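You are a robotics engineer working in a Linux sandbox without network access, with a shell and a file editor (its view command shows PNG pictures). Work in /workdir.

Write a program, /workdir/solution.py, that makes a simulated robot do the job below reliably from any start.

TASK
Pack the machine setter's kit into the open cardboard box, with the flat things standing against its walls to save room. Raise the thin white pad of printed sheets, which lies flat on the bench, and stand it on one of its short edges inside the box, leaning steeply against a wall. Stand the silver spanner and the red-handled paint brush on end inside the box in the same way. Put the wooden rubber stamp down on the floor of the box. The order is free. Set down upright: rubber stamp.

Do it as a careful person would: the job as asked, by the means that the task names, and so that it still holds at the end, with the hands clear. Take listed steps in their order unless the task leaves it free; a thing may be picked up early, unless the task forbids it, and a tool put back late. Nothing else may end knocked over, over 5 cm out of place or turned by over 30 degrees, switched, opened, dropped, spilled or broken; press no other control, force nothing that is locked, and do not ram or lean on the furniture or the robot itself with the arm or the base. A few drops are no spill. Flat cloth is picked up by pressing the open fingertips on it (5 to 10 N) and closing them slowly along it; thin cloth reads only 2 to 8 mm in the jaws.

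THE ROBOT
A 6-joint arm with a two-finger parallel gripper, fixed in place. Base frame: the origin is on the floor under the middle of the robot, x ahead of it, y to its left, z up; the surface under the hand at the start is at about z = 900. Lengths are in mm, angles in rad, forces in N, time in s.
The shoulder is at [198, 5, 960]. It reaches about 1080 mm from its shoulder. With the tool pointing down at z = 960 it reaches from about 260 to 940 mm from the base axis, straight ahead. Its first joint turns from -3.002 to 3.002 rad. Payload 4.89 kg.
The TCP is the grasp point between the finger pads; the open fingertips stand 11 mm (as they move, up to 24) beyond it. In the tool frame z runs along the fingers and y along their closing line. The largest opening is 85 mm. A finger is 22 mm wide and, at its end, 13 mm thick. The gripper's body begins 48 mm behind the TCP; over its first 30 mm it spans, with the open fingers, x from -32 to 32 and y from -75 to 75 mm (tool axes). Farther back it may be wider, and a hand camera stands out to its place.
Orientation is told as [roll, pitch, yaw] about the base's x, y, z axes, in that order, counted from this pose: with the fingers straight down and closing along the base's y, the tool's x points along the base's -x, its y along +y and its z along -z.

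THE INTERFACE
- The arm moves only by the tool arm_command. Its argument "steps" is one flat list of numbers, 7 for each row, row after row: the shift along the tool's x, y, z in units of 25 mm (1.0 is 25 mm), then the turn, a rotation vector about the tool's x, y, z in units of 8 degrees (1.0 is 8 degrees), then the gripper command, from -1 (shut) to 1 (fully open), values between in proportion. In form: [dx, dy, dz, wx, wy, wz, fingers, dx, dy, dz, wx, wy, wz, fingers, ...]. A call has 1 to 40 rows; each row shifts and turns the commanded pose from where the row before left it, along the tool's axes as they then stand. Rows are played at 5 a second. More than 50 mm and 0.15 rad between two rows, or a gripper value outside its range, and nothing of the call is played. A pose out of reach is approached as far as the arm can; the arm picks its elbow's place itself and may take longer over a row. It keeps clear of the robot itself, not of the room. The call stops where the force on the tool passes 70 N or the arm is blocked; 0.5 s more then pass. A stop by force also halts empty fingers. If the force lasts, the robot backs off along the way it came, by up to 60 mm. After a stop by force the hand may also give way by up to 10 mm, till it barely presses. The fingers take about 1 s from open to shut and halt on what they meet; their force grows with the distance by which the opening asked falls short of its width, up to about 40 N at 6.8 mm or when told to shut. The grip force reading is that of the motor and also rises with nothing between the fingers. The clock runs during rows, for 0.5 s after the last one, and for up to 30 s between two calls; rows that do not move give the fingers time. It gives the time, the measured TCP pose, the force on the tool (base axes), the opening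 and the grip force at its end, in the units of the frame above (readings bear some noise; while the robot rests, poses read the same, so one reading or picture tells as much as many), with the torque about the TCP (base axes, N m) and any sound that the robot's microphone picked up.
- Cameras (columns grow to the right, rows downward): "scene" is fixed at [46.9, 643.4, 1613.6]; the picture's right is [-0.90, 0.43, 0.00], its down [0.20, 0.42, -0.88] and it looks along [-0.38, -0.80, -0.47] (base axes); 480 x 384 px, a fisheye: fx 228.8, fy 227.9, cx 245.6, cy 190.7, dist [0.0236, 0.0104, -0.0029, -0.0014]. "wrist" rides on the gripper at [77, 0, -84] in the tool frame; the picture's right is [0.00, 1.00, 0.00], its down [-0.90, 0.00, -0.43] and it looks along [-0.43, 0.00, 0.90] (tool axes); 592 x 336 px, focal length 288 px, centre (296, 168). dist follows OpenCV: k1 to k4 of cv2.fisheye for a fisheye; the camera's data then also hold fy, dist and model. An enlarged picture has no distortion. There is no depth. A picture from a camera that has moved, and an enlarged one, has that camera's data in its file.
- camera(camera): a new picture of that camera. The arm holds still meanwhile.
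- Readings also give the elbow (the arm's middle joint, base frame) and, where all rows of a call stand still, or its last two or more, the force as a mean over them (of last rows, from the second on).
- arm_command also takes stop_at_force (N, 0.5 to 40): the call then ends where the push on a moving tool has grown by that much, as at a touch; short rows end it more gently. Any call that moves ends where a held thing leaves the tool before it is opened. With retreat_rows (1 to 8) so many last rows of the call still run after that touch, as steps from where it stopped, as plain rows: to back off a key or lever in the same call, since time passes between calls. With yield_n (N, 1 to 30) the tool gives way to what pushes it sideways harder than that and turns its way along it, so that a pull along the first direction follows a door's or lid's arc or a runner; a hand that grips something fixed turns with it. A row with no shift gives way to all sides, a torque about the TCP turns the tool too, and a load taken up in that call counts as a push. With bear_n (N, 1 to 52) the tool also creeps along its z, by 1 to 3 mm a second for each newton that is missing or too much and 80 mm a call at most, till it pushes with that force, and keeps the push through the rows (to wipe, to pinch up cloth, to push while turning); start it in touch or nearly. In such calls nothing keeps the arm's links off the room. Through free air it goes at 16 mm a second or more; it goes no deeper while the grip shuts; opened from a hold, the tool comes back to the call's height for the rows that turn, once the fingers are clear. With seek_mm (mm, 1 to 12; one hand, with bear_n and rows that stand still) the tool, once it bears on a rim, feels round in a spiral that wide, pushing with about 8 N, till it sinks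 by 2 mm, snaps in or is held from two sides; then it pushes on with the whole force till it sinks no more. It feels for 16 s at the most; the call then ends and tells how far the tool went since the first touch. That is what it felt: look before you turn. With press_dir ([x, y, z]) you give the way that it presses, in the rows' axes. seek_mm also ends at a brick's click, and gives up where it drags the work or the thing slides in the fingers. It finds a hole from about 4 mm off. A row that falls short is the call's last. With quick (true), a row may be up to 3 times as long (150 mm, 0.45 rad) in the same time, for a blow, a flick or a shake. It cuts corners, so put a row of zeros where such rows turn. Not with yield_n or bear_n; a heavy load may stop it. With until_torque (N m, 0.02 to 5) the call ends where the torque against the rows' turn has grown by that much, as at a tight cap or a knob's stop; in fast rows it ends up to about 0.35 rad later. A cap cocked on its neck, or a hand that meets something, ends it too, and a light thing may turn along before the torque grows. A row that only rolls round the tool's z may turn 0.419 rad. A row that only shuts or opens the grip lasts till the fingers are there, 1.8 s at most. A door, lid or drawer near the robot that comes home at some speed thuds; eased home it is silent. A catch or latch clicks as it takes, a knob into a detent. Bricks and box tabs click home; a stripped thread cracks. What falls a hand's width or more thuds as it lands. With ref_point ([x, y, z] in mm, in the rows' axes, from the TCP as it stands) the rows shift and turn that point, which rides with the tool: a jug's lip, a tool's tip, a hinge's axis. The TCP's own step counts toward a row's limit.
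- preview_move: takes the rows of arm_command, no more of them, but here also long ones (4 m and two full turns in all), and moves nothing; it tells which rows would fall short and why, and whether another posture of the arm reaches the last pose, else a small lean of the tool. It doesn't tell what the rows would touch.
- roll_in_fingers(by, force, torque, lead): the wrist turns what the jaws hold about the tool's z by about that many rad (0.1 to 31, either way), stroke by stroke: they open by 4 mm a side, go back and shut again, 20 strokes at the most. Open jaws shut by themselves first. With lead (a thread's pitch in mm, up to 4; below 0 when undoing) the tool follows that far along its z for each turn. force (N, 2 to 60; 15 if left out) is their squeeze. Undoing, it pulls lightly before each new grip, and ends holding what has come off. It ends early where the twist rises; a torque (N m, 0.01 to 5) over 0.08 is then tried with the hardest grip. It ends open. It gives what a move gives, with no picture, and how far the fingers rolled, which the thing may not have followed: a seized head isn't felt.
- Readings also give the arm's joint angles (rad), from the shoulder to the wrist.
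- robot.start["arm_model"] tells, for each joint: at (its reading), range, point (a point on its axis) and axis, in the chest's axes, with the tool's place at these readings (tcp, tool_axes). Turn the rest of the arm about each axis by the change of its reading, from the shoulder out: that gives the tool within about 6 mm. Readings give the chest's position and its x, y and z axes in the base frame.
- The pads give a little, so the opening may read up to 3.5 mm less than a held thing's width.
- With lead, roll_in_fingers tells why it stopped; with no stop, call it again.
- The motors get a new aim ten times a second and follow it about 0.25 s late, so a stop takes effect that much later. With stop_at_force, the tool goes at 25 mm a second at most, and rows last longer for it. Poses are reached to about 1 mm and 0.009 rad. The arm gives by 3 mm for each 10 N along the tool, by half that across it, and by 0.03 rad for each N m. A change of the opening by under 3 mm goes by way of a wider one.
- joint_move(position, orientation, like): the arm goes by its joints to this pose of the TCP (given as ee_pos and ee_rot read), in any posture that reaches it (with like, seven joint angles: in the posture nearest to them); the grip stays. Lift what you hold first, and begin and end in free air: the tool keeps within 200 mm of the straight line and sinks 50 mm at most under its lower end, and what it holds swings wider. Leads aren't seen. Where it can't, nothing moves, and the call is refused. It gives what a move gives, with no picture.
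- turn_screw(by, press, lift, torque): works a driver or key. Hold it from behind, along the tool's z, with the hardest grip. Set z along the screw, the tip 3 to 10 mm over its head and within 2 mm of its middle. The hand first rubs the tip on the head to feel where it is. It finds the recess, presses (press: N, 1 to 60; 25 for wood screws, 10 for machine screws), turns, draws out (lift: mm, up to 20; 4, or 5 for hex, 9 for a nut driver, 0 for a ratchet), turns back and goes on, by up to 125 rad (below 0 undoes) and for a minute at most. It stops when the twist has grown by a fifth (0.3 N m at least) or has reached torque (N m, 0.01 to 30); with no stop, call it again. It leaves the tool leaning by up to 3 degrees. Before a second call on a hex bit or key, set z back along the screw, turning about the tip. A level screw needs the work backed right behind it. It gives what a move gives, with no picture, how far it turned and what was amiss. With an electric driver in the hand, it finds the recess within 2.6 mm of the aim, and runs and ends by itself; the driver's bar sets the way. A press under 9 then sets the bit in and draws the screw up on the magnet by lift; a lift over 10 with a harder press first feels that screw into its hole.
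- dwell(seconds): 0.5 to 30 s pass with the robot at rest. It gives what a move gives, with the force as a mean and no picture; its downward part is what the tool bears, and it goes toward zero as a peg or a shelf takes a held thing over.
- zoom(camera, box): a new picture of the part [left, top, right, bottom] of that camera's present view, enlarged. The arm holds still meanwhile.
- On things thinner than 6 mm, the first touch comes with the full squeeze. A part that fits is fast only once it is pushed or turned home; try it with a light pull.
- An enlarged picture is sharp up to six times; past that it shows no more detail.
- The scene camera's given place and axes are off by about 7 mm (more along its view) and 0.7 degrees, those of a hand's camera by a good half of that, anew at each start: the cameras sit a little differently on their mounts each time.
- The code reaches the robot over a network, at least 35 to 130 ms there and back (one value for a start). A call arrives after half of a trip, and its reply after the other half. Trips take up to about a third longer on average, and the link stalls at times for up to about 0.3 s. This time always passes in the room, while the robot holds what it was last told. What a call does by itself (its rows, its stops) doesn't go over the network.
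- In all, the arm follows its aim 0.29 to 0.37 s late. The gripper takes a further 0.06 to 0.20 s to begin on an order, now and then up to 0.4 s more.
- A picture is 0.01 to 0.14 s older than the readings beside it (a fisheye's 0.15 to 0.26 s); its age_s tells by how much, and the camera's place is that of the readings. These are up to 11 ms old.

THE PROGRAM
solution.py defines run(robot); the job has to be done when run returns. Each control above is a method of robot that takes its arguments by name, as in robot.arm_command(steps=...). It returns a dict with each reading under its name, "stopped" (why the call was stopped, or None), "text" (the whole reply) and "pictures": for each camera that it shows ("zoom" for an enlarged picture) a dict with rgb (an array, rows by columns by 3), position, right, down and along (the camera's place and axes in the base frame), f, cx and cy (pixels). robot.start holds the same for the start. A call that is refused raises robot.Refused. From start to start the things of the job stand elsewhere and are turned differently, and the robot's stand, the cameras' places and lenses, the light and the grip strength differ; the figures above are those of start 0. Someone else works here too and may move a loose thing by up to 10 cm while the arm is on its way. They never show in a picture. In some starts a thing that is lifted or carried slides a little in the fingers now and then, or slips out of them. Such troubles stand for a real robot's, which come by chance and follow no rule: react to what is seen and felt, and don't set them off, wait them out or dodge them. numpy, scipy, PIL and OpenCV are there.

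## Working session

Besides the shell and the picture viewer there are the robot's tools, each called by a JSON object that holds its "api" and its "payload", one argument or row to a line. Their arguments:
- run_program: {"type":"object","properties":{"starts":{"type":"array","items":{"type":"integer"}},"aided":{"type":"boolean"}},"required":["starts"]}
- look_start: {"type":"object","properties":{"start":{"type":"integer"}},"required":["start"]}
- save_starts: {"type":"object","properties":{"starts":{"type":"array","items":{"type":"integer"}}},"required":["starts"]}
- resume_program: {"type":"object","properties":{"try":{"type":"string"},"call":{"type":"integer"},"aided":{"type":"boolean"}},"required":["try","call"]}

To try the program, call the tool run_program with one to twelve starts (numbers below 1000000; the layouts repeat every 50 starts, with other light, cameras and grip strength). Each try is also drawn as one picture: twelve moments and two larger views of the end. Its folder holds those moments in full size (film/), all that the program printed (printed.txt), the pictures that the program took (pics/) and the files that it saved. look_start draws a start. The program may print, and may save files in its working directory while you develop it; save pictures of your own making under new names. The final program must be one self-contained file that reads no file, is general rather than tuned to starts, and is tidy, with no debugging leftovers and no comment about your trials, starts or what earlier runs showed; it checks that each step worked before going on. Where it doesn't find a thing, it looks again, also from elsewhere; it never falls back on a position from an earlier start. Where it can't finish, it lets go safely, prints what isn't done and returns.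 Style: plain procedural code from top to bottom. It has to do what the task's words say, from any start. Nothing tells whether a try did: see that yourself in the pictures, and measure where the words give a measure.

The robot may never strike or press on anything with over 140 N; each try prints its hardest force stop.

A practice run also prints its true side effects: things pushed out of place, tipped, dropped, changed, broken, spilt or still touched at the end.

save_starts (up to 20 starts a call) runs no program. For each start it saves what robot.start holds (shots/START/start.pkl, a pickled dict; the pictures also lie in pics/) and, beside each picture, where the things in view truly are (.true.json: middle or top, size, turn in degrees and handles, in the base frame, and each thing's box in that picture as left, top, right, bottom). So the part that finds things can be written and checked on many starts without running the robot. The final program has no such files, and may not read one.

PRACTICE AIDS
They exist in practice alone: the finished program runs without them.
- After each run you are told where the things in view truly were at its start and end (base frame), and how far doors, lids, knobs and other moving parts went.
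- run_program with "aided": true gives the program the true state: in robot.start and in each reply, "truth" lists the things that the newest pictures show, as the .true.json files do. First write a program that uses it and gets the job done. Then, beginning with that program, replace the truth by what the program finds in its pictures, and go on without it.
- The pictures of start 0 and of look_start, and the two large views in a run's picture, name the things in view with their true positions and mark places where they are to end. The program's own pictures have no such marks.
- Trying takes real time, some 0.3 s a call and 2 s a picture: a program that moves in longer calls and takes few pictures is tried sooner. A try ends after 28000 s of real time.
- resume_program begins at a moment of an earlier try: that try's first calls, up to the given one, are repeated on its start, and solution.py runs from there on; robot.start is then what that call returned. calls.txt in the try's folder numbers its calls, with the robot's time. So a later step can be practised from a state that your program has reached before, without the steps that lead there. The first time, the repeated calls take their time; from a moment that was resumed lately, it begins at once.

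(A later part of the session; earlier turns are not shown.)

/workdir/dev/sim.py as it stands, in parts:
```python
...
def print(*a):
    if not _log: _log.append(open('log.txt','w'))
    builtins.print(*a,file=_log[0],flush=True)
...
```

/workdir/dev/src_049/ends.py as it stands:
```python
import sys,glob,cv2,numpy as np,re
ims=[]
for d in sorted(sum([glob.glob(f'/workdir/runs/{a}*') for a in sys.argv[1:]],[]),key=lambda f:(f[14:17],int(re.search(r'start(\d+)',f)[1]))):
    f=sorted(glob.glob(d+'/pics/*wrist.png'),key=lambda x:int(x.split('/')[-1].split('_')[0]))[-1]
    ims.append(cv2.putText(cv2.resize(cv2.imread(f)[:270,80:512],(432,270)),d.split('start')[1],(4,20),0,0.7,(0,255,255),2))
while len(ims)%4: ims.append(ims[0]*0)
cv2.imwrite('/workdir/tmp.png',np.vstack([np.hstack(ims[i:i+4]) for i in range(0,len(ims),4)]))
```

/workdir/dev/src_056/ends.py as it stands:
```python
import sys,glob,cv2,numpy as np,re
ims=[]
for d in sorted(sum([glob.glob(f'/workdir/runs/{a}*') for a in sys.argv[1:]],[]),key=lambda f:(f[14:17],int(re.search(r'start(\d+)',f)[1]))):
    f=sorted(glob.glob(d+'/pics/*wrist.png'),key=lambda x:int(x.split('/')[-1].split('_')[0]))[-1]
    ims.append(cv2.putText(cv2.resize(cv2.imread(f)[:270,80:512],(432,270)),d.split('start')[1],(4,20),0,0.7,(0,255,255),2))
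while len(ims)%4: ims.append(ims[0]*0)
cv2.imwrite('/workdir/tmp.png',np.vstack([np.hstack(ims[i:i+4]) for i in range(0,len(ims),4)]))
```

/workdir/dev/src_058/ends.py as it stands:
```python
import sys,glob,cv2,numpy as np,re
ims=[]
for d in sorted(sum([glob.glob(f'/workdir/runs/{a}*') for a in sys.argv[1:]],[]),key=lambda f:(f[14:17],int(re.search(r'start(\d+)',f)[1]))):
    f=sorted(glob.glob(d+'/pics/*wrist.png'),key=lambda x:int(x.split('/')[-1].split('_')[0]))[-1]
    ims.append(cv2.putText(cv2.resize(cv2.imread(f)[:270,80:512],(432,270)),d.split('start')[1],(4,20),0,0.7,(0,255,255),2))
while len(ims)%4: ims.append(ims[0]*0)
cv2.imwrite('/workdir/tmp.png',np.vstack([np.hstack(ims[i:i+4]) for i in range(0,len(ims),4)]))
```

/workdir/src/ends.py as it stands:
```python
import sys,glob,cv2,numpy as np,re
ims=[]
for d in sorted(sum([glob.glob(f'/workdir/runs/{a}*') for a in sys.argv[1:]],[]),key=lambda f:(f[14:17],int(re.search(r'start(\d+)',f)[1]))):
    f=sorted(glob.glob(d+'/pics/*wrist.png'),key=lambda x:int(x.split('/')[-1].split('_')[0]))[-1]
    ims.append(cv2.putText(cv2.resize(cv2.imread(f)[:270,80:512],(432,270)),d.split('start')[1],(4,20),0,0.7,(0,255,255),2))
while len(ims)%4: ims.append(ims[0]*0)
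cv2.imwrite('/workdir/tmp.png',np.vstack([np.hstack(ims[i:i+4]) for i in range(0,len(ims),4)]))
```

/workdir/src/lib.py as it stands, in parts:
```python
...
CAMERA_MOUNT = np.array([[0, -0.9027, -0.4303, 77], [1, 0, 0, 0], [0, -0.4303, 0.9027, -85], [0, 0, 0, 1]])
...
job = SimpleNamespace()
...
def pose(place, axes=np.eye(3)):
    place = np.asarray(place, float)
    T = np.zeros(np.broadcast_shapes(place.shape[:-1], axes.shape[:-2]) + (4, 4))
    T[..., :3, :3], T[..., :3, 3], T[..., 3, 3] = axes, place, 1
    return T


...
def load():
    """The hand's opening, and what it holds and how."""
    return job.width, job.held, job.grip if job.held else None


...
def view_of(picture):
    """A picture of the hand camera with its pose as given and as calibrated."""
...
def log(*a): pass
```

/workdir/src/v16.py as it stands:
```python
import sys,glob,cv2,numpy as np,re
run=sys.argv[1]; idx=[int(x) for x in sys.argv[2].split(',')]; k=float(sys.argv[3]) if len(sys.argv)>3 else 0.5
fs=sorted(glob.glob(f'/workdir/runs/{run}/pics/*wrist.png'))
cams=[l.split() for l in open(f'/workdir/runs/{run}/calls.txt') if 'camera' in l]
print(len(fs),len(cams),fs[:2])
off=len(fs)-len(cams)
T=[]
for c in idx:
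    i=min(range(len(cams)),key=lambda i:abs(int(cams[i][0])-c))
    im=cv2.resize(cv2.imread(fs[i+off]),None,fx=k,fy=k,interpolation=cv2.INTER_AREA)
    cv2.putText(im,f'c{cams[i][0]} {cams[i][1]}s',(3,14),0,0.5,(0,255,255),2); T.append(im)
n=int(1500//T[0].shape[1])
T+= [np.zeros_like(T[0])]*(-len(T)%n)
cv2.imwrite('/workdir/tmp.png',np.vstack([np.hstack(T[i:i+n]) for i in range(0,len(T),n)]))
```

View /workdir/tmp.png

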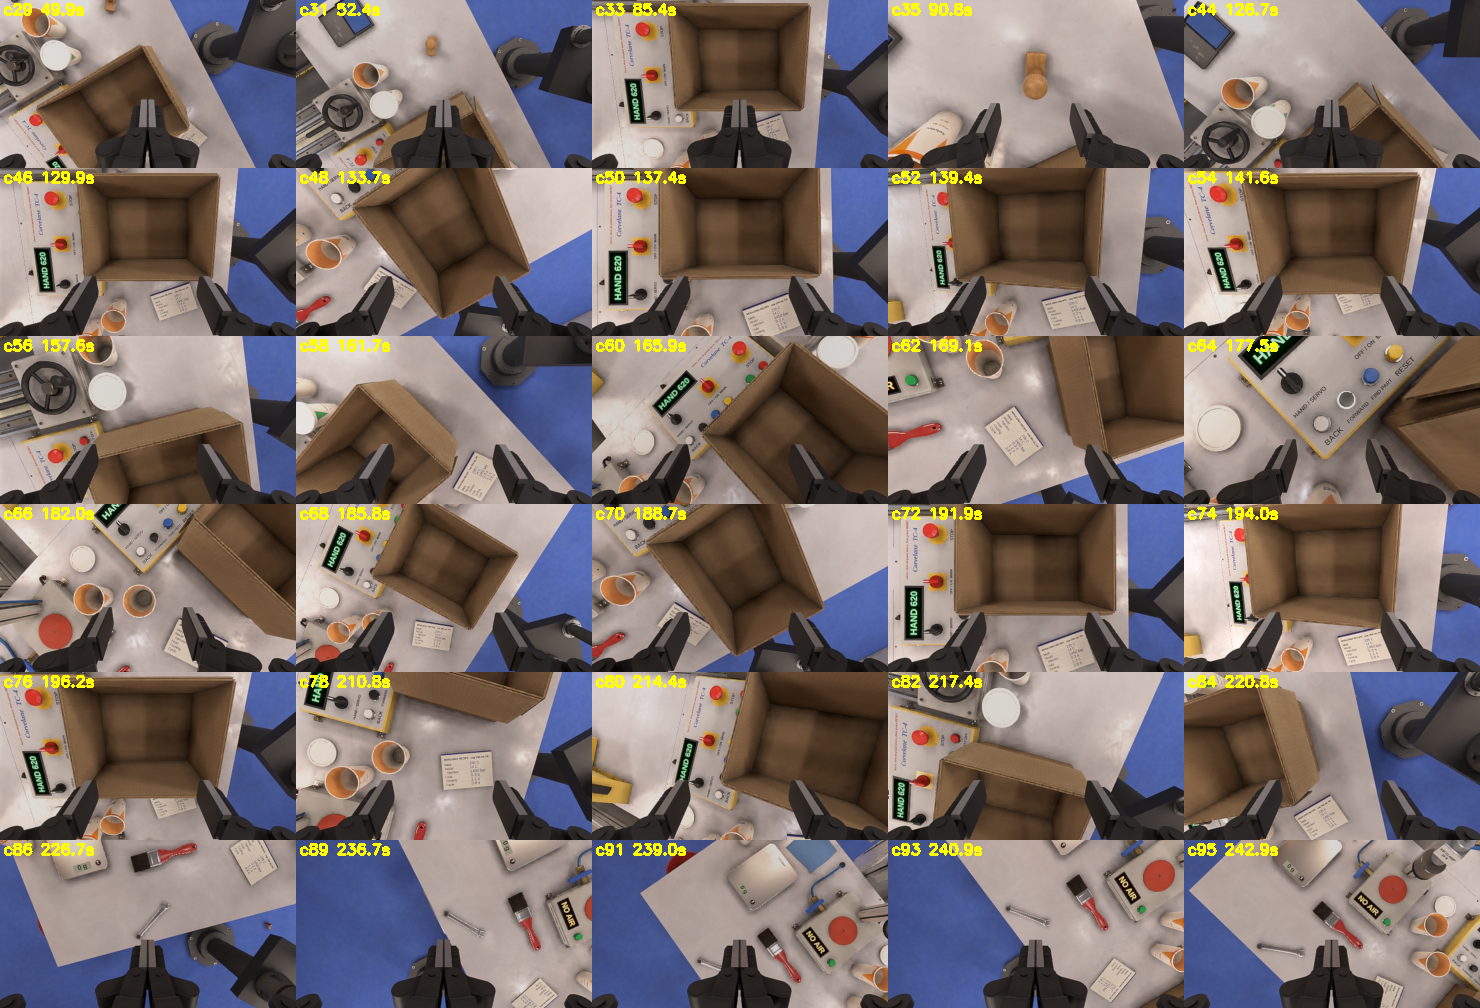

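```bash
cd /workdir/src; cp ../solution.py ../dev/solution_060.py; python ends.py 060
```

```text
(no output)
```

View /workdir/tmp.png

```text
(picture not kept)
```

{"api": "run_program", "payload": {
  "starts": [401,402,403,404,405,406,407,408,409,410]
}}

```text
start 401: the program ran to its end; ended at 620 s after 228 calls; force stops 0; side effects: none; picture: runs/061_start401/film.png
truly, at the start (base frame, mm): pad of moulding recipe sheets middle [509.0, 265.0, 903.0], turned -11.0 degrees; open cardboard box middle [617.0, -19.0, 1000.0], turned 160.0 degrees; spanner middle [449.0, 602.0, 904.0], turned -45.0 degrees; paint brush middle [593.0, 541.0, 908.0], turned -104.0 degrees; rubber stamp middle [543.0, -596.0, 939.0], turned -71.0 degrees; cup lid middle [667.0, -255.0, 1004.0], turned -85.0 degrees
truly, at the end (base frame, mm): pad of moulding recipe sheets middle [516.0, 14.0, 978.0], turned -20.0 degrees; open cardboard box middle [616.0, -18.0, 1000.0], turned 160.0 degrees; spanner middle [590.0, -90.0, 991.0], turned 72.0 degrees; paint brush middle [710.0, -56.0, 1013.0], turned 160.0 degrees; rubber stamp middle [617.0, -18.0, 945.0], turned -18.0 degrees; cup lid middle [667.0, -255.0, 1004.0], turned -85.0 degrees; plastic cup middle [667.0, -255.0, 953.0], turned -85.0 degrees
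truly, parts that move: tester ram slides from 0 (shut) to 58 (open) mm: 0 at the start, 0 to 0 on the way, 0 at the end; green test key slides from 0 (shut) to 3 (open) mm: -0 at the start, -0 to -0 on the way, -0 at the end; kitchen scale tare button slides from 0 (shut) to 2 (open) mm: -0 at the start, -0 to -0 on the way, -0 at the end; feed handwheel turns from 0 (shut) to 360 (open) degrees: -0 at the start, -0 to -0 on the way, -0 at the end; black forward key slides from 0 (shut) to 3 (open) mm: -0 at the start, -0 to -0 on the way, -0 at the end; white back key slides from 0 (shut) to 3 (open) mm: -0 at the start, -0 to -0 on the way, -0 at the end; red main switch turns from -90 (shut) to 0 (open) degrees: 0 at the start, 0 to 0 on the way, 0 at the end; black mode switch turns from 0 (shut) to 60 (open) degrees: 0 at the start, 0 to 0 on the way, 0 at the end

start 402: the program ran to its end; ended at 427 s after 153 calls; force stops 0; side effects: none; picture: runs/061_start402/film.png
truly, at the start (base frame, mm): pad of moulding recipe sheets middle [432.0, 195.0, 903.0], turned 62.0 degrees; open cardboard box middle [542.0, -59.0, 1000.0], turned -165.0 degrees; spanner middle [424.0, 726.0, 904.0], turned 62.0 degrees; paint brush middle [630.0, 607.0, 908.0], turned 10.0 degrees; rubber stamp middle [528.0, -596.0, 939.0], turned -150.0 degrees; carton top [545.0, -61.0, 906.0], turned -165.0 degrees; cup lid middle [660.0, -297.0, 1004.0], turned -85.0 degrees
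truly, at the end (base frame, mm): pad of moulding recipe sheets middle [442.0, -91.0, 978.0], turned 15.0 degrees; open cardboard box middle [542.0, -59.0, 1000.0], turned -165.0 degrees; spanner middle [568.0, -135.0, 991.0], turned 105.0 degrees; paint brush middle [641.0, -34.0, 1013.0], turned -168.0 degrees; rubber stamp middle [543.0, -60.0, 945.0], turned -167.0 degrees; cup lid middle [660.0, -297.0, 1004.0], turned -85.0 degrees; plastic cup middle [660.0, -297.0, 953.0], turned -85.0 degrees
truly, parts that move: yellow reset key slides from 0 (shut) to 3 (open) mm: -0 at the start, -0 to -0 on the way, -0 at the end; blue find part key slides from 0 (shut) to 3 (open) mm: -0 at the start, -0 to -0 on the way, -0 at the end; tester ram slides from 0 (shut) to 58 (open) mm: 0 at the start, 0 to 0 on the way, 0 at the end; kitchen scale tare button slides from 0 (shut) to 2 (open) mm: -0 at the start, -0 to -0 on the way, -0 at the end; blue air valve turns from 0 (shut) to 90 (open) degrees: 0 at the start, 0 to 0 on the way, 0 at the end; green test key slides from 0 (shut) to 3 (open) mm: -0 at the start, -0 to -0 on the way, -0 at the end; feed handwheel turns from 0 (shut) to 360 (open) degrees: -0 at the start, -0 to -0 on the way, -0 at the end; green belt on key slides from 0 (shut) to 3 (open) mm: -0 at the start, -0 to -0 on the way, -0 at the end

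start 403: the program ran to its end; ended at 533 s after 202 calls; force stops 0; side effects: none; picture: runs/061_start403/film.png
truly, at the start (base frame, mm): pad of moulding recipe sheets middle [572.0, -300.0, 903.0], turned 26.0 degrees; open cardboard box middle [450.0, -531.0, 1000.0], turned 121.0 degrees; spanner middle [988.0, 198.0, 904.0], turned 89.0 degrees; paint brush middle [880.0, -90.0, 908.0], turned -41.0 degrees; rubber stamp middle [67.0, -803.0, 939.0], turned 179.0 degrees; carton top [448.0, -534.0, 906.0], turned 121.0 degrees
truly, at the end (base frame, mm): pad of moulding recipe sheets middle [481.0, -495.0, 917.0], turned 121.0 degrees; open cardboard box middle [450.0, -531.0, 1000.0], turned 121.0 degrees; spanner middle [358.0, -535.0, 991.0], turned 30.0 degrees; paint brush middle [500.0, -621.0, 1013.0], turned 121.0 degrees; rubber stamp middle [434.0, -550.0, 945.0], turned -63.0 degrees; carton top [449.0, -534.0, 906.0], turned 121.0 degrees; cup lid middle [343.0, -774.0, 1004.0], turned -130.0 degrees; plastic cup middle [343.0, -774.0, 953.0], turned -130.0 degrees
truly, parts that move: tester ram slides from 0 (shut) to 58 (open) mm: 0 at the start, 0 to 0 on the way, 0 at the end; kitchen scale tare button slides from 0 (shut) to 2 (open) mm: -0 at the start, -0 to -0 on the way, -0 at the end; green test key slides from 0 (shut) to 3 (open) mm: -0 at the start, -0 to -0 on the way, -0 at the end; white back key slides from 0 (shut) to 3 (open) mm: -0 at the start, -0 to -0 on the way, -0 at the end; black forward key slides from 0 (shut) to 3 (open) mm: -0 at the start, -0 to -0 on the way, -0 at the end; yellow reset key slides from 0 (shut) to 3 (open) mm: -0 at the start, -0 to -0 on the way, -0 at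 the end; green belt on key slides from 0 (shut) to 3 (open) mm: -0 at the start, -0 to -0 on the way, -0 at the end; blue find part key slides from 0 (shut) to 3 (open) mm: -0 at the start, -0 to -0 on the way, -0 at the end
Not done: the pad is not packed (the hand has no room to take the pad).

start 404: the program ran to its end; ended at 775 s after 282 calls; force stops 0; side effects: none; picture: runs/061_start404/film.png
truly, at the start (base frame, mm): pad of moulding recipe sheets middle [509.0, 373.0, 903.0], turned 136.0 degrees; open cardboard box middle [535.0, 26.0, 1000.0], turned 83.0 degrees; spanner middle [419.0, 673.0, 904.0], turned 93.0 degrees; paint brush middle [653.0, 590.0, 908.0], turned -6.0 degrees; rubber stamp middle [498.0, -537.0, 939.0], turned 17.0 degrees; carton top [532.0, 24.0, 906.0], turned 83.0 degrees
truly, at the end (base frame, mm): pad of moulding recipe sheets middle [461.0, -73.0, 978.0], turned -105.0 degrees; open cardboard box middle [513.0, 26.0, 1000.0], turned 75.0 degrees; spanner middle [593.0, 38.0, 991.0], turned 166.0 degrees; paint brush middle [535.0, 119.0, 1013.0], turned -104.0 degrees; rubber stamp middle [522.0, 22.0, 945.0], turned 84.0 degrees
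truly, parts that move: tester ram slides from 0 (shut) to 58 (open) mm: 0 at the start, 0 to 0 on the way, 0 at the end; kitchen scale tare button slides from 0 (shut) to 2 (open) mm: -0 at the start, -0 to -0 on the way, -0 at the end; green test key slides from 0 (shut) to 3 (open) mm: -0 at the start, -0 to -0 on the way, -0 at the end; feed handwheel turns from 0 (shut) to 360 (open) degrees: -0 at the start, -0 to -0 on the way, -0 at the end; red emergency stop button slides from 0 (shut) to 6 (open) mm: 0 at the start, 0 to 0 on the way, 0 at the end; red main switch turns from -90 (shut) to 0 (open) degrees: 0 at the start, 0 to 0 on the way, 0 at the end; green belt on key slides from 0 (shut) to 3 (open) mm: -0 at the start, -0 to -0 on the way, -0 at the end; yellow reset key slides from 0 (shut) to 3 (open) mm: -0 at the start, -0 to -0 on the way, -0 at the end

start 405: the program ran to its end; ended at 395 s after 128 calls; force stops 0; side effects: none; picture: runs/061_start405/film.png
truly, at the start (base frame, mm): pad of moulding recipe sheets middle [393.0, 352.0, 903.0], turned 12.0 degrees; open cardboard box middle [460.0, -73.0, 1000.0], turned -166.0 degrees; spanner middle [415.0, 782.0, 904.0], turned 42.0 degrees; paint brush middle [594.0, 400.0, 908.0], turned -44.0 degrees; rubber stamp middle [360.0, -635.0, 939.0], turned 132.0 degrees
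truly, at the end (base frame, mm): pad of moulding recipe sheets middle [571.0, -48.0, 978.0], turned -166.0 degrees; open cardboard box middle [463.0, -72.0, 1000.0], turned -166.0 degrees; spanner middle [486.0, -147.0, 991.0], turned 108.0 degrees; paint brush middle [368.0, -100.0, 1014.0], turned 16.0 degrees; rubber stamp middle [467.0, -76.0, 945.0], turned -164.0 degrees; cup lid middle [584.0, -305.0, 1004.0], turned -85.0 degrees; plastic cup middle [584.0, -305.0, 953.0], turned -85.0 degrees
truly, parts that move: blue find part key slides from 0 (shut) to 3 (open) mm: -0 at the start, -0 to -0 on the way, -0 at the end; black forward key slides from 0 (shut) to 3 (open) mm: -0 at the start, -0 to -0 on the way, -0 at the end; yellow reset key slides from 0 (shut) to 3 (open) mm: -0 at the start, -0 to -0 on the way, -0 at the end; tester ram slides from 0 (shut) to 58 (open) mm: 0 at the start, 0 to 0 on the way, 0 at the end; kitchen scale tare button slides from 0 (shut) to 2 (open) mm: -0 at the start, -0 to -0 on the way, -0 at the end; blue air valve turns from 0 (shut) to 90 (open) degrees: 0 at the start, 0 to 0 on the way, 0 at the end; green test key slides from 0 (shut) to 3 (open) mm: -0 at the start, -0 to -0 on the way, -0 at the end; feed handwheel turns from 0 (shut) to 360 (open) degrees: -0 at the start, -0 to -0 on the way, -0 at the end

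start 406: the program ran to its end; ended at 458 s after 162 calls; force stops 0; side effects: none; picture: runs/061_start406/film.png
truly, at the start (base frame, mm): pad of moulding recipe sheets middle [555.0, -111.0, 903.0], turned 90.0 degrees; open cardboard box middle [320.0, -383.0, 1000.0], turned 132.0 degrees; spanner middle [985.0, 280.0, 904.0], turned 107.0 degrees; paint brush middle [731.0, 84.0, 908.0], turned 163.0 degrees; rubber stamp middle [25.0, -760.0, 939.0], turned 23.0 degrees; carton top [320.0, -386.0, 906.0], turned 132.0 degrees
truly, at the end (base frame, mm): pad of moulding recipe sheets middle [394.0, -464.0, 978.0], turned -48.0 degrees; open cardboard box middle [321.0, -383.0, 1000.0], turned 132.0 degrees; spanner middle [262.0, -434.0, 991.0], turned 40.0 degrees; paint brush middle [255.0, -314.0, 1013.0], turned -48.0 degrees; rubber stamp middle [318.0, -385.0, 945.0], turned 115.0 degrees; carton top [320.0, -386.0, 906.0], turned 132.0 degrees
truly, parts that move: tester ram slides from 0 (shut) to 58 (open) mm: 0 at the start, 0 to 0 on the way, 0 at the end; kitchen scale tare button slides from 0 (shut) to 2 (open) mm: -0 at the start, -0 to -0 on the way, -0 at the end; green test key slides from 0 (shut) to 3 (open) mm: -0 at the start, -0 to -0 on the way, -0 at the end; blue air valve turns from 0 (shut) to 90 (open) degrees: 0 at the start, 0 to 0 on the way, 0 at the end; feed handwheel turns from 0 (shut) to 360 (open) degrees: -0 at the start, -0 to -0 on the way, -0 at the end; red belt off key slides from 0 (shut) to 3 (open) mm: -0 at the start, -0 to -0 on the way, -0 at the end; green belt on key slides from 0 (shut) to 3 (open) mm: -0 at the start, -0 to -0 on the way, -0 at the end; red main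 switch turns from -90 (shut) to 0 (open) degrees: 0 at the start, 0 to 0 on the way, 0 at the end

start 407: the program ran to its end; ended at 385 s after 129 calls; force stops 0; side effects: none; picture: runs/061_start407/film.png
truly, at the start (base frame, mm): pad of moulding recipe sheets middle [480.0, -272.0, 903.0], turned 112.0 degrees; open cardboard box middle [369.0, -515.0, 1000.0], turned -45.0 degrees; spanner middle [950.0, 134.0, 904.0], turned 51.0 degrees; paint brush middle [680.0, -16.0, 908.0], turned -135.0 degrees; rubber stamp middle [61.0, -810.0, 939.0], turned 29.0 degrees
truly, at the end (base frame, mm): pad of moulding recipe sheets middle [299.0, -427.0, 978.0], turned 135.0 degrees; open cardboard box middle [368.0, -513.0, 1000.0], turned -45.0 degrees; spanner middle [314.0, -562.0, 991.0], turned 42.0 degrees; paint brush middle [440.0, -583.0, 1014.0], turned 136.0 degrees; rubber stamp middle [368.0, -510.0, 945.0], turned -46.0 degrees; cup lid middle [289.0, -791.0, 1004.0], turned -130.0 degrees; yellow reset key middle [528.0, -691.0, 952.0], slid to -0.0 (shut 0.0, open 3.0); green belt on key middle [468.0, -751.0, 952.0], slid to -0.0 (shut 0.0, open 3.0)
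truly, parts that move: tester ram slides from 0 (shut) to 58 (open) mm: 0 at the start, 0 to 0 on the way, 0 at the end; kitchen scale tare button slides from 0 (shut) to 2 (open) mm: -0 at the start, -0 to -0 on the way, -0 at the end; green test key slides from 0 (shut) to 3 (open) mm: -0 at the start, -0 to -0 on the way, -0 at the end; yellow reset key slides from 0 (shut) to 3 (open) mm: -0 at the start, -0 to -0 on the way, -0 at the end; blue find part key slides from 0 (shut) to 3 (open) mm: -0 at the start, -0 to -0 on the way, -0 at the end; green belt on key slides from 0 (shut) to 3 (open) mm: -0 at the start, -0 to -0 on the way, -0 at the end; feed handwheel turns from 0 (shut) to 360 (open) degrees: -0 at the start, -0 to -0 on the way, -0 at the end; red belt off key slides from 0 (shut) to 3 (open) mm: -0 at the start, -0 to -0 on the way, -0 at the end

start 408: the program ran to its end; ended at 534 s after 193 calls; force stops 0; side effects: none; picture: runs/061_start408/film.png
truly, at the start (base frame, mm): pad of moulding recipe sheets middle [460.0, 155.0, 903.0], turned 46.0 degrees; open cardboard box middle [535.0, -108.0, 1000.0], turned 18.0 degrees; spanner middle [414.0, 664.0, 904.0], turned -178.0 degrees; paint brush middle [419.0, 385.0, 908.0], turned 12.0 degrees; rubber stamp middle [392.0, -562.0, 939.0], turned 112.0 degrees; carton top [532.0, -106.0, 906.0], turned 18.0 degrees
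truly, at the end (base frame, mm): pad of moulding recipe sheets middle [638.0, -78.0, 978.0], turned -162.0 degrees; open cardboard box middle [537.0, -107.0, 1000.0], turned 18.0 degrees; spanner middle [508.0, -36.0, 990.0], turned -72.0 degrees; paint brush middle [440.0, -143.0, 1013.0], turned 14.0 degrees; rubber stamp middle [539.0, -107.0, 945.0], turned 17.0 degrees; plastic cup middle [648.0, 120.0, 953.0], turned -105.0 degrees
truly, parts that move: black forward key slides from 0 (shut) to 3 (open) mm: -0 at the start, -0 to -0 on the way, -0 at the end; white back key slides from 0 (shut) to 3 (open) mm: -0 at the start, -0 to -0 on the way, -0 at the end; blue find part key slides from 0 (shut) to 3 (open) mm: -0 at the start, -0 to -0 on the way, -0 at the end; tester ram slides from 0 (shut) to 58 (open) mm: 0 at the start, 0 to 0 on the way, 0 at the end; kitchen scale tare button slides from 0 (shut) to 2 (open) mm: -0 at the start, -0 to -0 on the way, -0 at the end; green test key slides from 0 (shut) to 3 (open) mm: -0 at the start, -0 to -0 on the way, -0 at the end; feed handwheel turns from 0 (shut) to 360 (open) degrees: -0 at the start, -0 to -0 on the way, -0 at the end; red belt off key slides from 0 (shut) to 3 (open) mm: -0 at the start, -0 to -0 on the way, -0 at the end

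start 409: the program ran to its end; ended at 589 s after 216 calls; force stops 0; side effects: none; picture: runs/061_start409/film.png
truly, at the start (base frame, mm): pad of moulding recipe sheets middle [285.0, 594.0, 903.0], turned 84.0 degrees; open cardboard box middle [548.0, 421.0, 1000.0], turned 59.0 degrees; spanner middle [90.0, 912.0, 904.0], turned -136.0 degrees; paint brush middle [-19.0, 792.0, 908.0], turned -42.0 degrees; rubber stamp middle [1006.0, 288.0, 939.0], turned 139.0 degrees
truly, at the end (base frame, mm): pad of moulding recipe sheets middle [489.0, 325.0, 978.0], turned 59.0 degrees; open cardboard box middle [547.0, 419.0, 1000.0], turned 59.0 degrees; spanner middle [478.0, 456.0, 991.0], turned -31.0 degrees; paint brush middle [593.0, 507.0, 1013.0], turned -122.0 degrees; rubber stamp middle [545.0, 417.0, 945.0], turned 58.0 degrees; plastic cup middle [463.0, 647.0, 953.0], turned -60.0 degrees; blue find part key middle [655.0, 635.0, 952.0], slid to -0.0 (shut 0.0, open 3.0); yellow reset key middle [691.0, 599.0, 952.0], slid to -0.0 (shut 0.0, open 3.0)
truly, parts that move: tester ram slides from 0 (shut) to 58 (open) mm: 0 at the start, 0 to 0 on the way, 0 at the end; green test key slides from 0 (shut) to 3 (open) mm: -0 at the start, -0 to -0 on the way, -0 at the end; black forward key slides from 0 (shut) to 3 (open) mm: -0 at the start, -0 to -0 on the way, -0 at the end; green belt on key slides from 0 (shut) to 3 (open) mm: -0 at the start, -0 to -0 on the way, -0 at the end; feed handwheel turns from 0 (shut) to 360 (open) degrees: -0 at the start, -0 to -0 on the way, -0 at the end; red belt off key slides from 0 (shut) to 3 (open) mm: -0 at the start, -0 to -0 on the way, -0 at the end; red emergency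 stop button slides from 0 (shut) to 6 (open) mm: 0 at the start, 0 to 0 on the way, 0 at the end; tenth drag chain link turns from 0 (shut) to 30 (open) degrees: 30.3 at the start, 30.3 to 30.3 on the way, 30.3 at the end

start 410: the program ran to its end; ended at 14 s after 6 calls; force stops 0; side effects: none; picture: runs/061_start410/film.png
truly, at the start (base frame, mm): pad of moulding recipe sheets middle [441.0, 452.0, 903.0], turned 105.0 degrees; open cardboard box middle [543.0, -3.0, 1000.0], turned 0.0 degrees; spanner middle [495.0, 773.0, 904.0], turned -67.0 degrees; paint brush middle [658.0, 489.0, 908.0], turned -66.0 degrees; rubber stamp middle [447.0, -474.0, 939.0], turned -120.0 degrees
truly, at the end (base frame, mm): pad of moulding recipe sheets middle [441.0, 452.0, 903.0], turned 105.0 degrees; open cardboard box middle [543.0, -3.0, 1000.0], turned 0.0 degrees; spanner middle [495.0, 773.0, 904.0], turned -67.0 degrees; paint brush middle [658.0, 489.0, 908.0], turned -66.0 degrees; rubber stamp middle [447.0, -474.0, 939.0], turned -120.0 degrees; cup lid middle [681.0, -255.0, 1004.0], turned -85.0 degrees; plastic cup middle [681.0, -255.0, 953.0], turned -85.0 degrees; plastic cup middle [676.0, -350.0, 953.0], turned -65.0 degrees
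truly, parts that move: tester ram slides from 0 (shut) to 58 (open) mm: 0 at the start, 0 to 0 on the way, 0 at the end
Not done: the stamp is not packed (the bench was not found).
Not done: the brush is not packed (the bench was not found).
Not done: the pad is not packed (the bench was not found).
Not done: the spanner is not packed (the bench was not found).
```

```bash
cd /workdir/src; sed -n '/^def find_bench/,/^def [a-z_]*(.*$/p' b_pics.py c_find.py | head -70; sed -n '/^def sweep_to/,/^def survey_views/p' b_pics.py c_find.py; sed -n '/^def snap/,/^def /p' b_pics.py; sed -n '/^def balance_white/,/^def /p' b_pics.py;  python v16.py 061_start410 2,4,6 0.84; ls ../runs/061_start410/pics
```

```text
def find_bench(views):
    """Set the bench's frame: origin on its front edge, x into the bench, y along the edge."""
    points = np.vstack([edge_points(view) for view in views])[:, :2]
    most, bins = 0, np.arange(200, 650, 3)
    for angle in np.arange(-65, 65, 0.5) * DEG:
        counts = np.convolve(np.histogram(points @ heading(angle)[:2], bins)[0], [1, 2, 1], "same")
        if counts.max() > most:
            most, edge = counts.max(), (angle, bins[counts.argmax()] + 1.5)
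    if most < 150:
        return False
    for width in (6, 3, 2):
        on_edge = points[np.abs(points @ heading(edge[0])[:2] - edge[1]) < width]
        edge = least_squares(lambda e: on_edge @ heading(e[0])[:2] - e[1], edge, loss="soft_l1").x
    job.bench = pose(heading(edge[0]) * edge[1] + BENCH_Z * EZ, turn(EZ, edge[0]))
    job.bench_ends = np.percentile(on_edge @ job.bench[:2, 1], [0.5, 99.5])
    return True


def ray_miss(a, b, spots_a, spots_b, fix):
def sweep_to(spot, tilt):
    """Swing the camera high over a spot, looking `tilt` rad outward, and take a picture; None if it can't."""
    out = unit((spot - ARM_BASE) * [1, 1, 0])
    for z in np.arange(1430, 1300, -10):
        place = np.array([spot[0], spot[1], z])
        goal = camera_pose(place, place + out * np.tan(tilt) - EZ, turn(EZ, 12 * DEG) @ out)
        Q = joints_for(goal[None])
        if Q is not None:
            path = joint_path([job.joints, Q[0]])
            links, radii = link_balls(arm_frames(path)[1])
            room = (from_mast(links) - radii).min(1)
            if room.min() >= min(room[0], 6):
                play(path_poses(path, goal))
                return snap()
    return None


def edge_points(view):
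    """Where the pale bench top meets the blue floor, on the plane of the top."""
    colour = blur(view.rgb.astype(np.float32), 0.8)
    blue = (colour[..., 2] - colour[..., 0]) / (colour[..., 2] + colour[..., 0] + 10)
    floor = cv2.morphologyEx((blue > 0.27).astype(np.uint8), cv2.MORPH_OPEN, np.ones((5, 5)))
    shade = colour[..., 0]
    bright, dark = cv2.dilate(shade, np.ones((7, 7))), cv2.erode(shade, np.ones((7, 7)))
    pale = cv2.morphologyEx(((np.abs(blue) < 0.15) & (shade > 80)).astype(np.uint8), cv2.MORPH_OPEN, np.ones((7, 7)))
    near = (cv2.dilate(floor, np.ones((7, 7))) & cv2.dilate(pale, np.ones((7, 7))) & view.free) > 0
    level = np.where(near, shade - (bright + dark) / 2, np.nan)
    spots = []
    for step, a, b in (((1, 0), level[:, :-1], level[:, 1:]), ((0, 1), level[:-1], level[1:])):
        v, u = np.nonzero(a * b < 0)
        spots.append(np.column_stack([u, v]) + np.outer(a[v, u] / (a[v, u] - b[v, u]), step))
    return at_height(view, np.vstack(spots), BENCH_Z)


def find_bench(views):
    """Set the bench's frame: origin on its front edge, x into the bench, y along the edge."""
    points = np.vstack([edge_points(view) for view in views])[:, :2]
    most, bins = 0, np.arange(200, 650, 3)
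    for angle in np.arange(-65, 65, 0.5) * DEG:
        counts = np.convolve(np.histogram(points @ heading(angle)[:2], bins)[0], [1, 2, 1], "same")
        if counts.max() > most:
            most, edge = counts.max(), (angle, bins[counts.argmax()] + 1.5)
    if most < 150:
        return False
    for width in (6, 3, 2):
        on_edge = points[np.abs(points @ heading(edge[0])[:2] - edge[1]) < width]
        edge = least_squares(lambda e: on_edge @ heading(e[0])[:2] - e[1], edge, loss="soft_l1").x
    job.bench = pose(heading(edge[0]) * edge[1] + BENCH_Z * EZ, turn(EZ, edge[0]))
    job.bench_ends = np.percentile(on_edge @ job.bench[:2, 1], [0.5, 99.5])
    return True


def ray_miss(a, b, spots_a, spots_b, fix):
    """For matched spots of two views: by how many pixels their rays miss, and at what height."""
    camera_a, camera_b = a.given @ fix, b.given @ fix
    way_a, way_b = rays(a, spots_a, camera_a), rays(b, spots_b, camera_b)
    base, normal = camera_b[:3, 3] - camera_a[:3, 3], np.cross(way_a, way_b)
    sine = np.linalg.norm(normal, axis=1)
    far_a, far_b = ((np.cross(base, way) * normal).sum(1) / sine ** 2 for way in (way_b, way_a))
    return normal @ base / sine / np.hypot(far_a, far_b) * a.lens[0, 0], camera_a[2, 3] + far_a * way_a[:, 2]


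def calibrate(views):
    """Find how the camera really sits on the hand, from features that several views share."""
    sift = cv2.SIFT_create(1200, contrastThreshold=0.02, enable_precise_upscale=True)
    marks = [sift.detectAndCompute(cv2.cvtColor(view.rgb, cv2.COLOR_RGB2GRAY), view.free) for view in views]
    pairs = []
    for i, j in zip(*np.triu_indices(len(views), 1)):
        base = between(views[i].given, views[j].given)
        if not 60 < base < 600 or min(len(marks[i][0]), len(marks[j][0])) < 10:
            continue
        found = [m for m, n in cv2.BFMatcher().knnMatch(marks[i][1], marks[j][1], k=2) if m.distance < 0.8 * n.distance]
        if len(found) >= 5:
            spots_a = np.array([marks[i][0][m.queryIdx].pt for m in found])
            spots_b = np.array([marks[j][0][m.trainIdx].pt for m in found])
            miss, z = ray_miss(views[i], views[j], spots_a, spots_b, np.eye(4))
            sound = (np.abs(miss) < 8) & (z > 700) & (z < 1200)
            pairs.append((views[i], views[j], spots_a[sound], spots_b[sound]))

    def fix_of(x):
        return pose(x[:3], Rotation.from_rotvec(x[3:] * 0.002).as_matrix())

    def misses(x):
        return np.concatenate([ray_miss(*pair, fix_of(x))[0] for pair in pairs] + [0.08 * x])

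    x = np.zeros(6)
    for scale in (2.0, 0.7, 0.3):
        x = least_squares(misses, x, loss="cauchy", f_scale=scale).x
    job.camera_fix, job.calibrated = fix_of(x), True
    for view in views:
        view.pose = view.given @ job.camera_fix


def balance_white(views):
    """Find the camera's colour cast from the grey of the bench."""
    colours = np.vstack([np.log(view.rgb[::4, ::4].reshape(-1, 3) + 20.0) for view in views])
    tints = colours - colours.mean(1, keepdims=True)
    pale = (np.abs(tints).max(1) < 0.12) & (colours.min(1) > np.log(140)) & (colours.max(1) < np.log(255))
    job.cast = np.median(tints[pale], 0).astype(np.float32)


def surface_points(views, masks, heights):
    """Points on the edges of what the views show, by sweeping a level plane through these heights."""
    details = []
    for view, mask in zip(views, masks):
        grey = log_colour(view).mean(2)
        detail = blur(grey, 0.9) - blur(grey, 2.5)
        details.append(detail / np.sqrt(cv2.blur(detail ** 2, (7, 7)) + 1e-5) * mask)
    clouds = []
    for view, detail in zip(views, details):
        others = np.argsort([between(other.pose, view.pose) for other in views])[1:5]
        v, u = np.nonzero(detail ** 2 > 0.7)
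        v, u = v[(u + v) % 2 == 0], u[(u + v) % 2 == 0]
        scores = np.zeros((len(heights), len(others), len(u)), np.float32)
        for (k, z), (n, other) in product(enumerate(heights), enumerate(others)):
            warp = plane_map(views[other], pose(z * EZ)) @ np.linalg.inv(plane_map(view, pose(z * EZ)))
            seen = cv2.warpPerspective(details[other], warp, detail.shape[::-1], flags=cv2.WARP_INVERSE_MAP | 1)
            unlike = cv2.subtract(seen, detail)
            scores[k, n] = 1 - cv2.blur(cv2.multiply(unlike, unlike), (7, 7))[v, u]
        scores = np.sort(scores, 1)[:, -2:].mean(1)
        level, best = scores.argmax(0), scores.max(0)
        rival = np.where(np.abs(np.arange(len(heights))[:, None] - level) > 2, scores, -1).max(0)
        sure = (best > 0.62) & (best - rival > 0.2) & (level > 0)
        clouds.append(at_height(view, np.column_stack([u, v])[sure], heights[level[sure]]))
    points = np.vstack(clouds)
    votes = sum((cKDTree(cloud).query(points, distance_upper_bound=7)[0] < 7).astype(int) for cloud in clouds)
    return points[votes >= 2]


def survey_views(shift=0.0):
def snap():
    return view_of(job.robot.camera(camera="wrist")["pictures"]["wrist"])


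def pixels(view, points):
def balance_white(views):
    """Find the camera's colour cast from the grey of the bench."""
    colours = np.vstack([np.log(view.rgb[::4, ::4].reshape(-1, 3) + 20.0) for view in views])
    tints = colours - colours.mean(1, keepdims=True)
    pale = (np.abs(tints).max(1) < 0.12) & (colours.min(1) > np.log(140)) & (colours.max(1) < np.log(255))
    job.cast = np.median(tints[pale], 0).astype(np.float32)


def surface_points(views, masks, heights):
4 3 ['/workdir/runs/061_start410/pics/000_wrist.png', '/workdir/runs/061_start410/pics/003_wrist.png']
000_scene.json
000_scene.png
000_wrist.json
000_wrist.png
003_wrist.json
003_wrist.png
005_wrist.json
005_wrist.png
008_wrist.json
008_wrist.png
```

View /workdir/tmp.png

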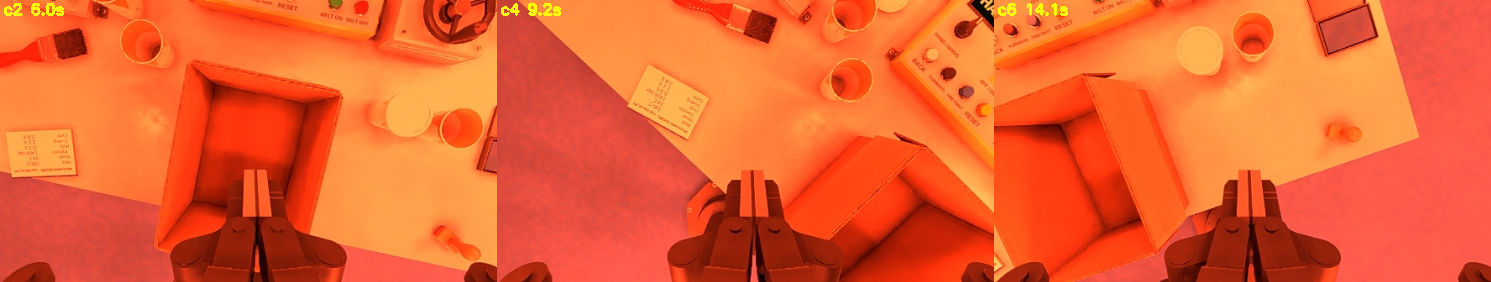

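```bash
cd /workdir/src; sed -n '/^def view_of/,/^def snap/p' b_pics.py; sed -n '/^def log_colour/,/^def [a-z_]*(.*$/p' b_pics.py; grep -n "\.rgb\|job.cast" a_head.py b_pics.py c_*.py d_*.py | cut -c1-170; python - <<'E'
import cv2,numpy as np,glob
r='/workdir/runs/061_start410/pics/'
ims=[cv2.imread(r+f) for f in ('000_scene.png','000_wrist.png','003_wrist.png')]+[cv2.imread(sorted(glob.glob('/workdir/runs/042_start210/pics/*wrist.png'))[1])]
for im in ims: print(im.shape,np.percentile(im.reshape(-1,3)[:,::-1],[5,50,90,99],axis=0).round().tolist(),(im[...,2]>=254).mean().round(2))
cv2.imwrite('/workdir/tmp.png',np.vstack([np.hstack([cv2.resize(i,(592,336)) for i in ims[k:k+2]]) for k in (0,2)]))
E
cat /workdir/runs/061_start410/pics/003_wrist.json
```

```text
def view_of(picture):
    """A picture of the hand camera with its pose as given and as calibrated."""
    given = pose(picture["position"], np.column_stack([picture["right"], picture["down"], picture["along"]]))
    lens = np.array([[picture["f"], 0, picture["cx"] - 0.5], [0, picture["f"], picture["cy"] - 0.5], [0, 0, 1]])
    view = SimpleNamespace(rgb=np.asarray(picture["rgb"], np.uint8), lens=lens, given=given, tool=job.tool,
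                           pose=given @ job.camera_fix)
    view.free = hand_free(view, job.width)
    return view


def snap():
def log_colour(view):
    return np.log(view.rgb.astype(np.float32) + 20) - job.cast


def camera_pose(place, target, top, drop=0.0):
b_pics.py:60:    free = np.ones(view.rgb.shape[:2], np.uint8)
b_pics.py:76:    return np.log(view.rgb.astype(np.float32) + 20) - job.cast
b_pics.py:109:    colour = blur(view.rgb.astype(np.float32), 0.8)
b_pics.py:155:    marks = [sift.detectAndCompute(cv2.cvtColor(view.rgb, cv2.COLOR_RGB2GRAY), view.free) for view in views]
b_pics.py:185:    colours = np.vstack([np.log(view.rgb[::4, ::4].reshape(-1, 3) + 20.0) for view in views])
b_pics.py:188:    job.cast = np.median(tints[pale], 0).astype(np.float32)
(384, 480, 3) [[27.0, 28.0, 28.0], [95.0, 116.0, 169.0], [199.0, 198.0, 221.0], [240.0, 247.0, 255.0]] 0.0
(336, 592, 3) [[136.0, 27.0, 6.0], [254.0, 85.0, 48.0], [255.0, 146.0, 70.0], [255.0, 187.0, 88.0]] 0.5
(336, 592, 3) [[141.0, 27.0, 4.0], [254.0, 102.0, 55.0], [255.0, 160.0, 76.0], [255.0, 178.0, 83.0]] 0.62
(336, 592, 3) [[37.0, 35.0, 31.0], [138.0, 129.0, 160.0], [194.0, 195.0, 205.0], [241.0, 245.0, 246.0]] 0.0
{"position": [620.0, 1.4, 1428.2], "right": [0.2066, -0.9782, -0.02], "down": [-0.973, -0.2076, 0.1007], "along": [-0.1027, -0.0013, -0.9947], "f": 288.2, "cx": 296.0, "cy": 168.0, "age_s": 0.024}
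```

View /workdir/tmp.png

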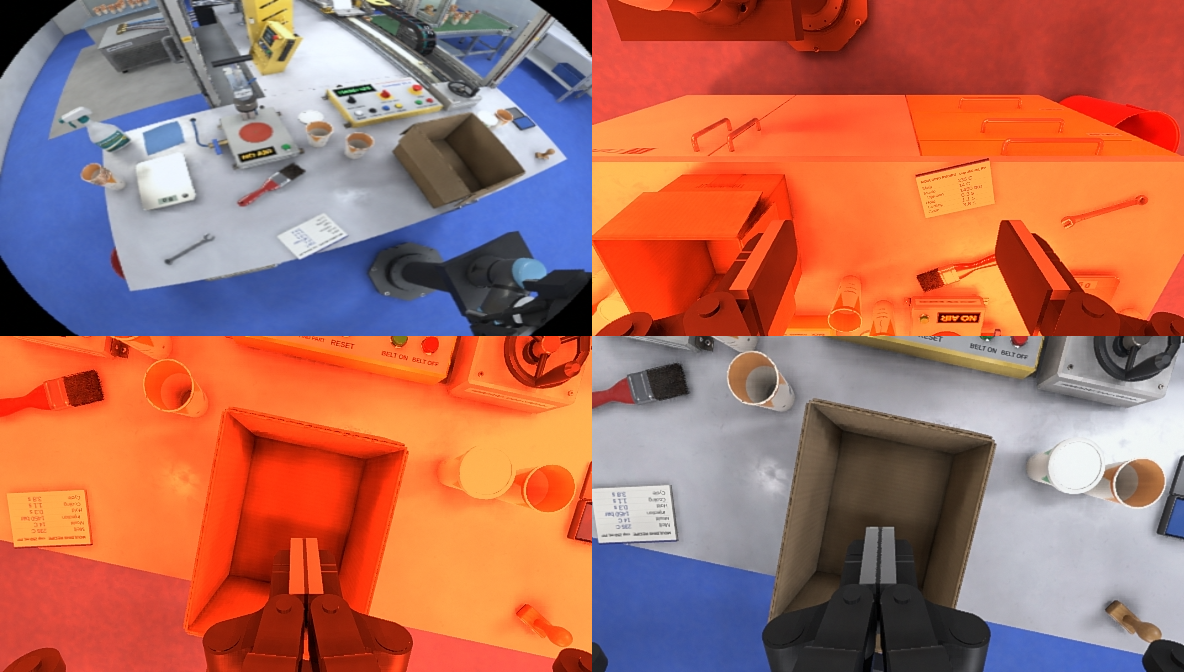

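```bash
cd /workdir/src; sed -n 55,74p b_pics.py; cat > t72.py <<'E'
from dv import *
from lib import *
import glob,json
def view(f,w=0):
    j=json.load(open(f[:-3]+'json')); j['rgb']=cv2.imread(f)[...,::-1]
    job.camera_fix=np.eye(4); job.calibrated=False; job.width=w; job.held=None
    given=pose(j["position"], np.column_stack([j["right"], j["down"], j["along"]])); job.tool=given@np.linalg.inv(CAMERA_MOUNT)
    return view_of(j)
def tint(v):
    hand=cv2.erode(1-v.free,np.ones((31,31)))>0
    c=np.median(v.rgb[hand],0); return c,np.log((c+12)/(c[1]+12))
out=[]
for d in sorted(glob.glob('/workdir/runs/0[456]*_start*'))[::1]:
    fs=sorted(glob.glob(d+'/pics/*wrist.png'))
    if len(fs)>1 and fs[0].endswith('000_wrist.png') and d.split('/')[-1][:3] in ('041','042','043','048','049','055','058','059','060','061'):
        c,t=tint(view(fs[1])); out.append((np.abs(t).max().round(2),d[-8:],c.tolist()))
out.sort(); print(len(out),out[::20],out[-5:])
ims=[]
for f in sorted(glob.glob('/workdir/runs/061_start410/pics/*wrist.png'))[1:]:
    v=view(f); c,t=tint(v); print(c,t.round(2), np.percentile(v.rgb.reshape(-1,3),[70,80,90],axis=0).tolist())
    gains=np.exp(-t)*1.15
    col=np.maximum((v.rgb+12.0)*gains-12,0)
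    guess=col[...,1]*((col[...,1]+20)/(col[...,2]+20))**0.7
    col[...,0]=np.where(v.rgb[...,0]>245,np.maximum(col[...,0],guess),col[...,0])
    ims.append(np.clip(col,0,255).astype(np.uint8))
ims.append(cv2.imread(sorted(glob.glob('/workdir/runs/042_start210/pics/*wrist.png'))[1])[...,::-1])
cv2.imwrite('/workdir/tmp.png',np.vstack([np.hstack(ims[k:k+2]) for k in (0,2)])[...,::-1])
E
python t72.py
```

```text
    return np.array(list(product(xs, ys, zs)), float)


def hand_free(view, gap):
    """Mask of the pixels that the hand does not hide."""
    free = np.ones(view.rgb.shape[:2], np.uint8)
    half, tip = gap / 2, tip_z(gap)
    slack = 2.0 if job.calibrated else 7.0
    parts = [((-11, 11), (half, half + 13), (tip - 42, tip)), ((-19, 19), (half - 2, half + 32), (tip - 66, tip - 41)),
             ((-11, 11), (52, 76), (-60, -32))]
    for side, (xs, ys, zs) in product((-1, 1), parts):
        corners = block(*(np.add(span, (-slack, slack)) for span in (xs, ys, zs))) * [1, side, 1]
        blot(free, view, placed(view.tool, corners), 0)
    return free


def blur(image, sigma):
    return cv2.GaussianBlur(image, (0, 0), sigma)


118 [(np.float64(0.08), 'start176', [64.0, 69.0, 63.0]), (np.float64(0.16), 'start337', [56.0, 54.0, 44.0]), (np.float64(0.18), 'start374', [91.0, 110.0, 90.0]), (np.float64(0.2), 'start360', [85.0, 106.0, 124.0]), (np.float64(0.24), 'start210', [62.0, 82.0, 77.0]), (np.float64(0.29), 'start385', [87.0, 86.0, 61.0])] [(np.float64(0.51), 'start409', [61.0, 79.0, 139.0]), (np.float64(0.52), 'start179', [72.0, 94.0, 167.0]), (np.float64(0.53), 'start213', [71.0, 95.0, 170.0]), (np.float64(0.53), 'start401', [72.0, 98.0, 175.0]), (np.float64(1.03), 'start410', [217.0, 70.0, 29.0])]
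[217.  70.  29.] [ 1.03  0.   -0.69] [[255.0, 133.0, 63.0], [255.0, 148.0, 71.0], [255.0, 160.0, 76.0]]
[225.  48.  14.] [ 1.37  0.   -0.84] [[255.0, 125.0, 64.0], [255.0, 138.0, 67.0], [255.0, 147.0, 70.0]]
[252.  78.  30.] [ 1.08  0.   -0.76] [[255.0, 124.0, 74.0], [255.0, 148.0, 75.0], [255.0, 162.0, 77.0]]
```

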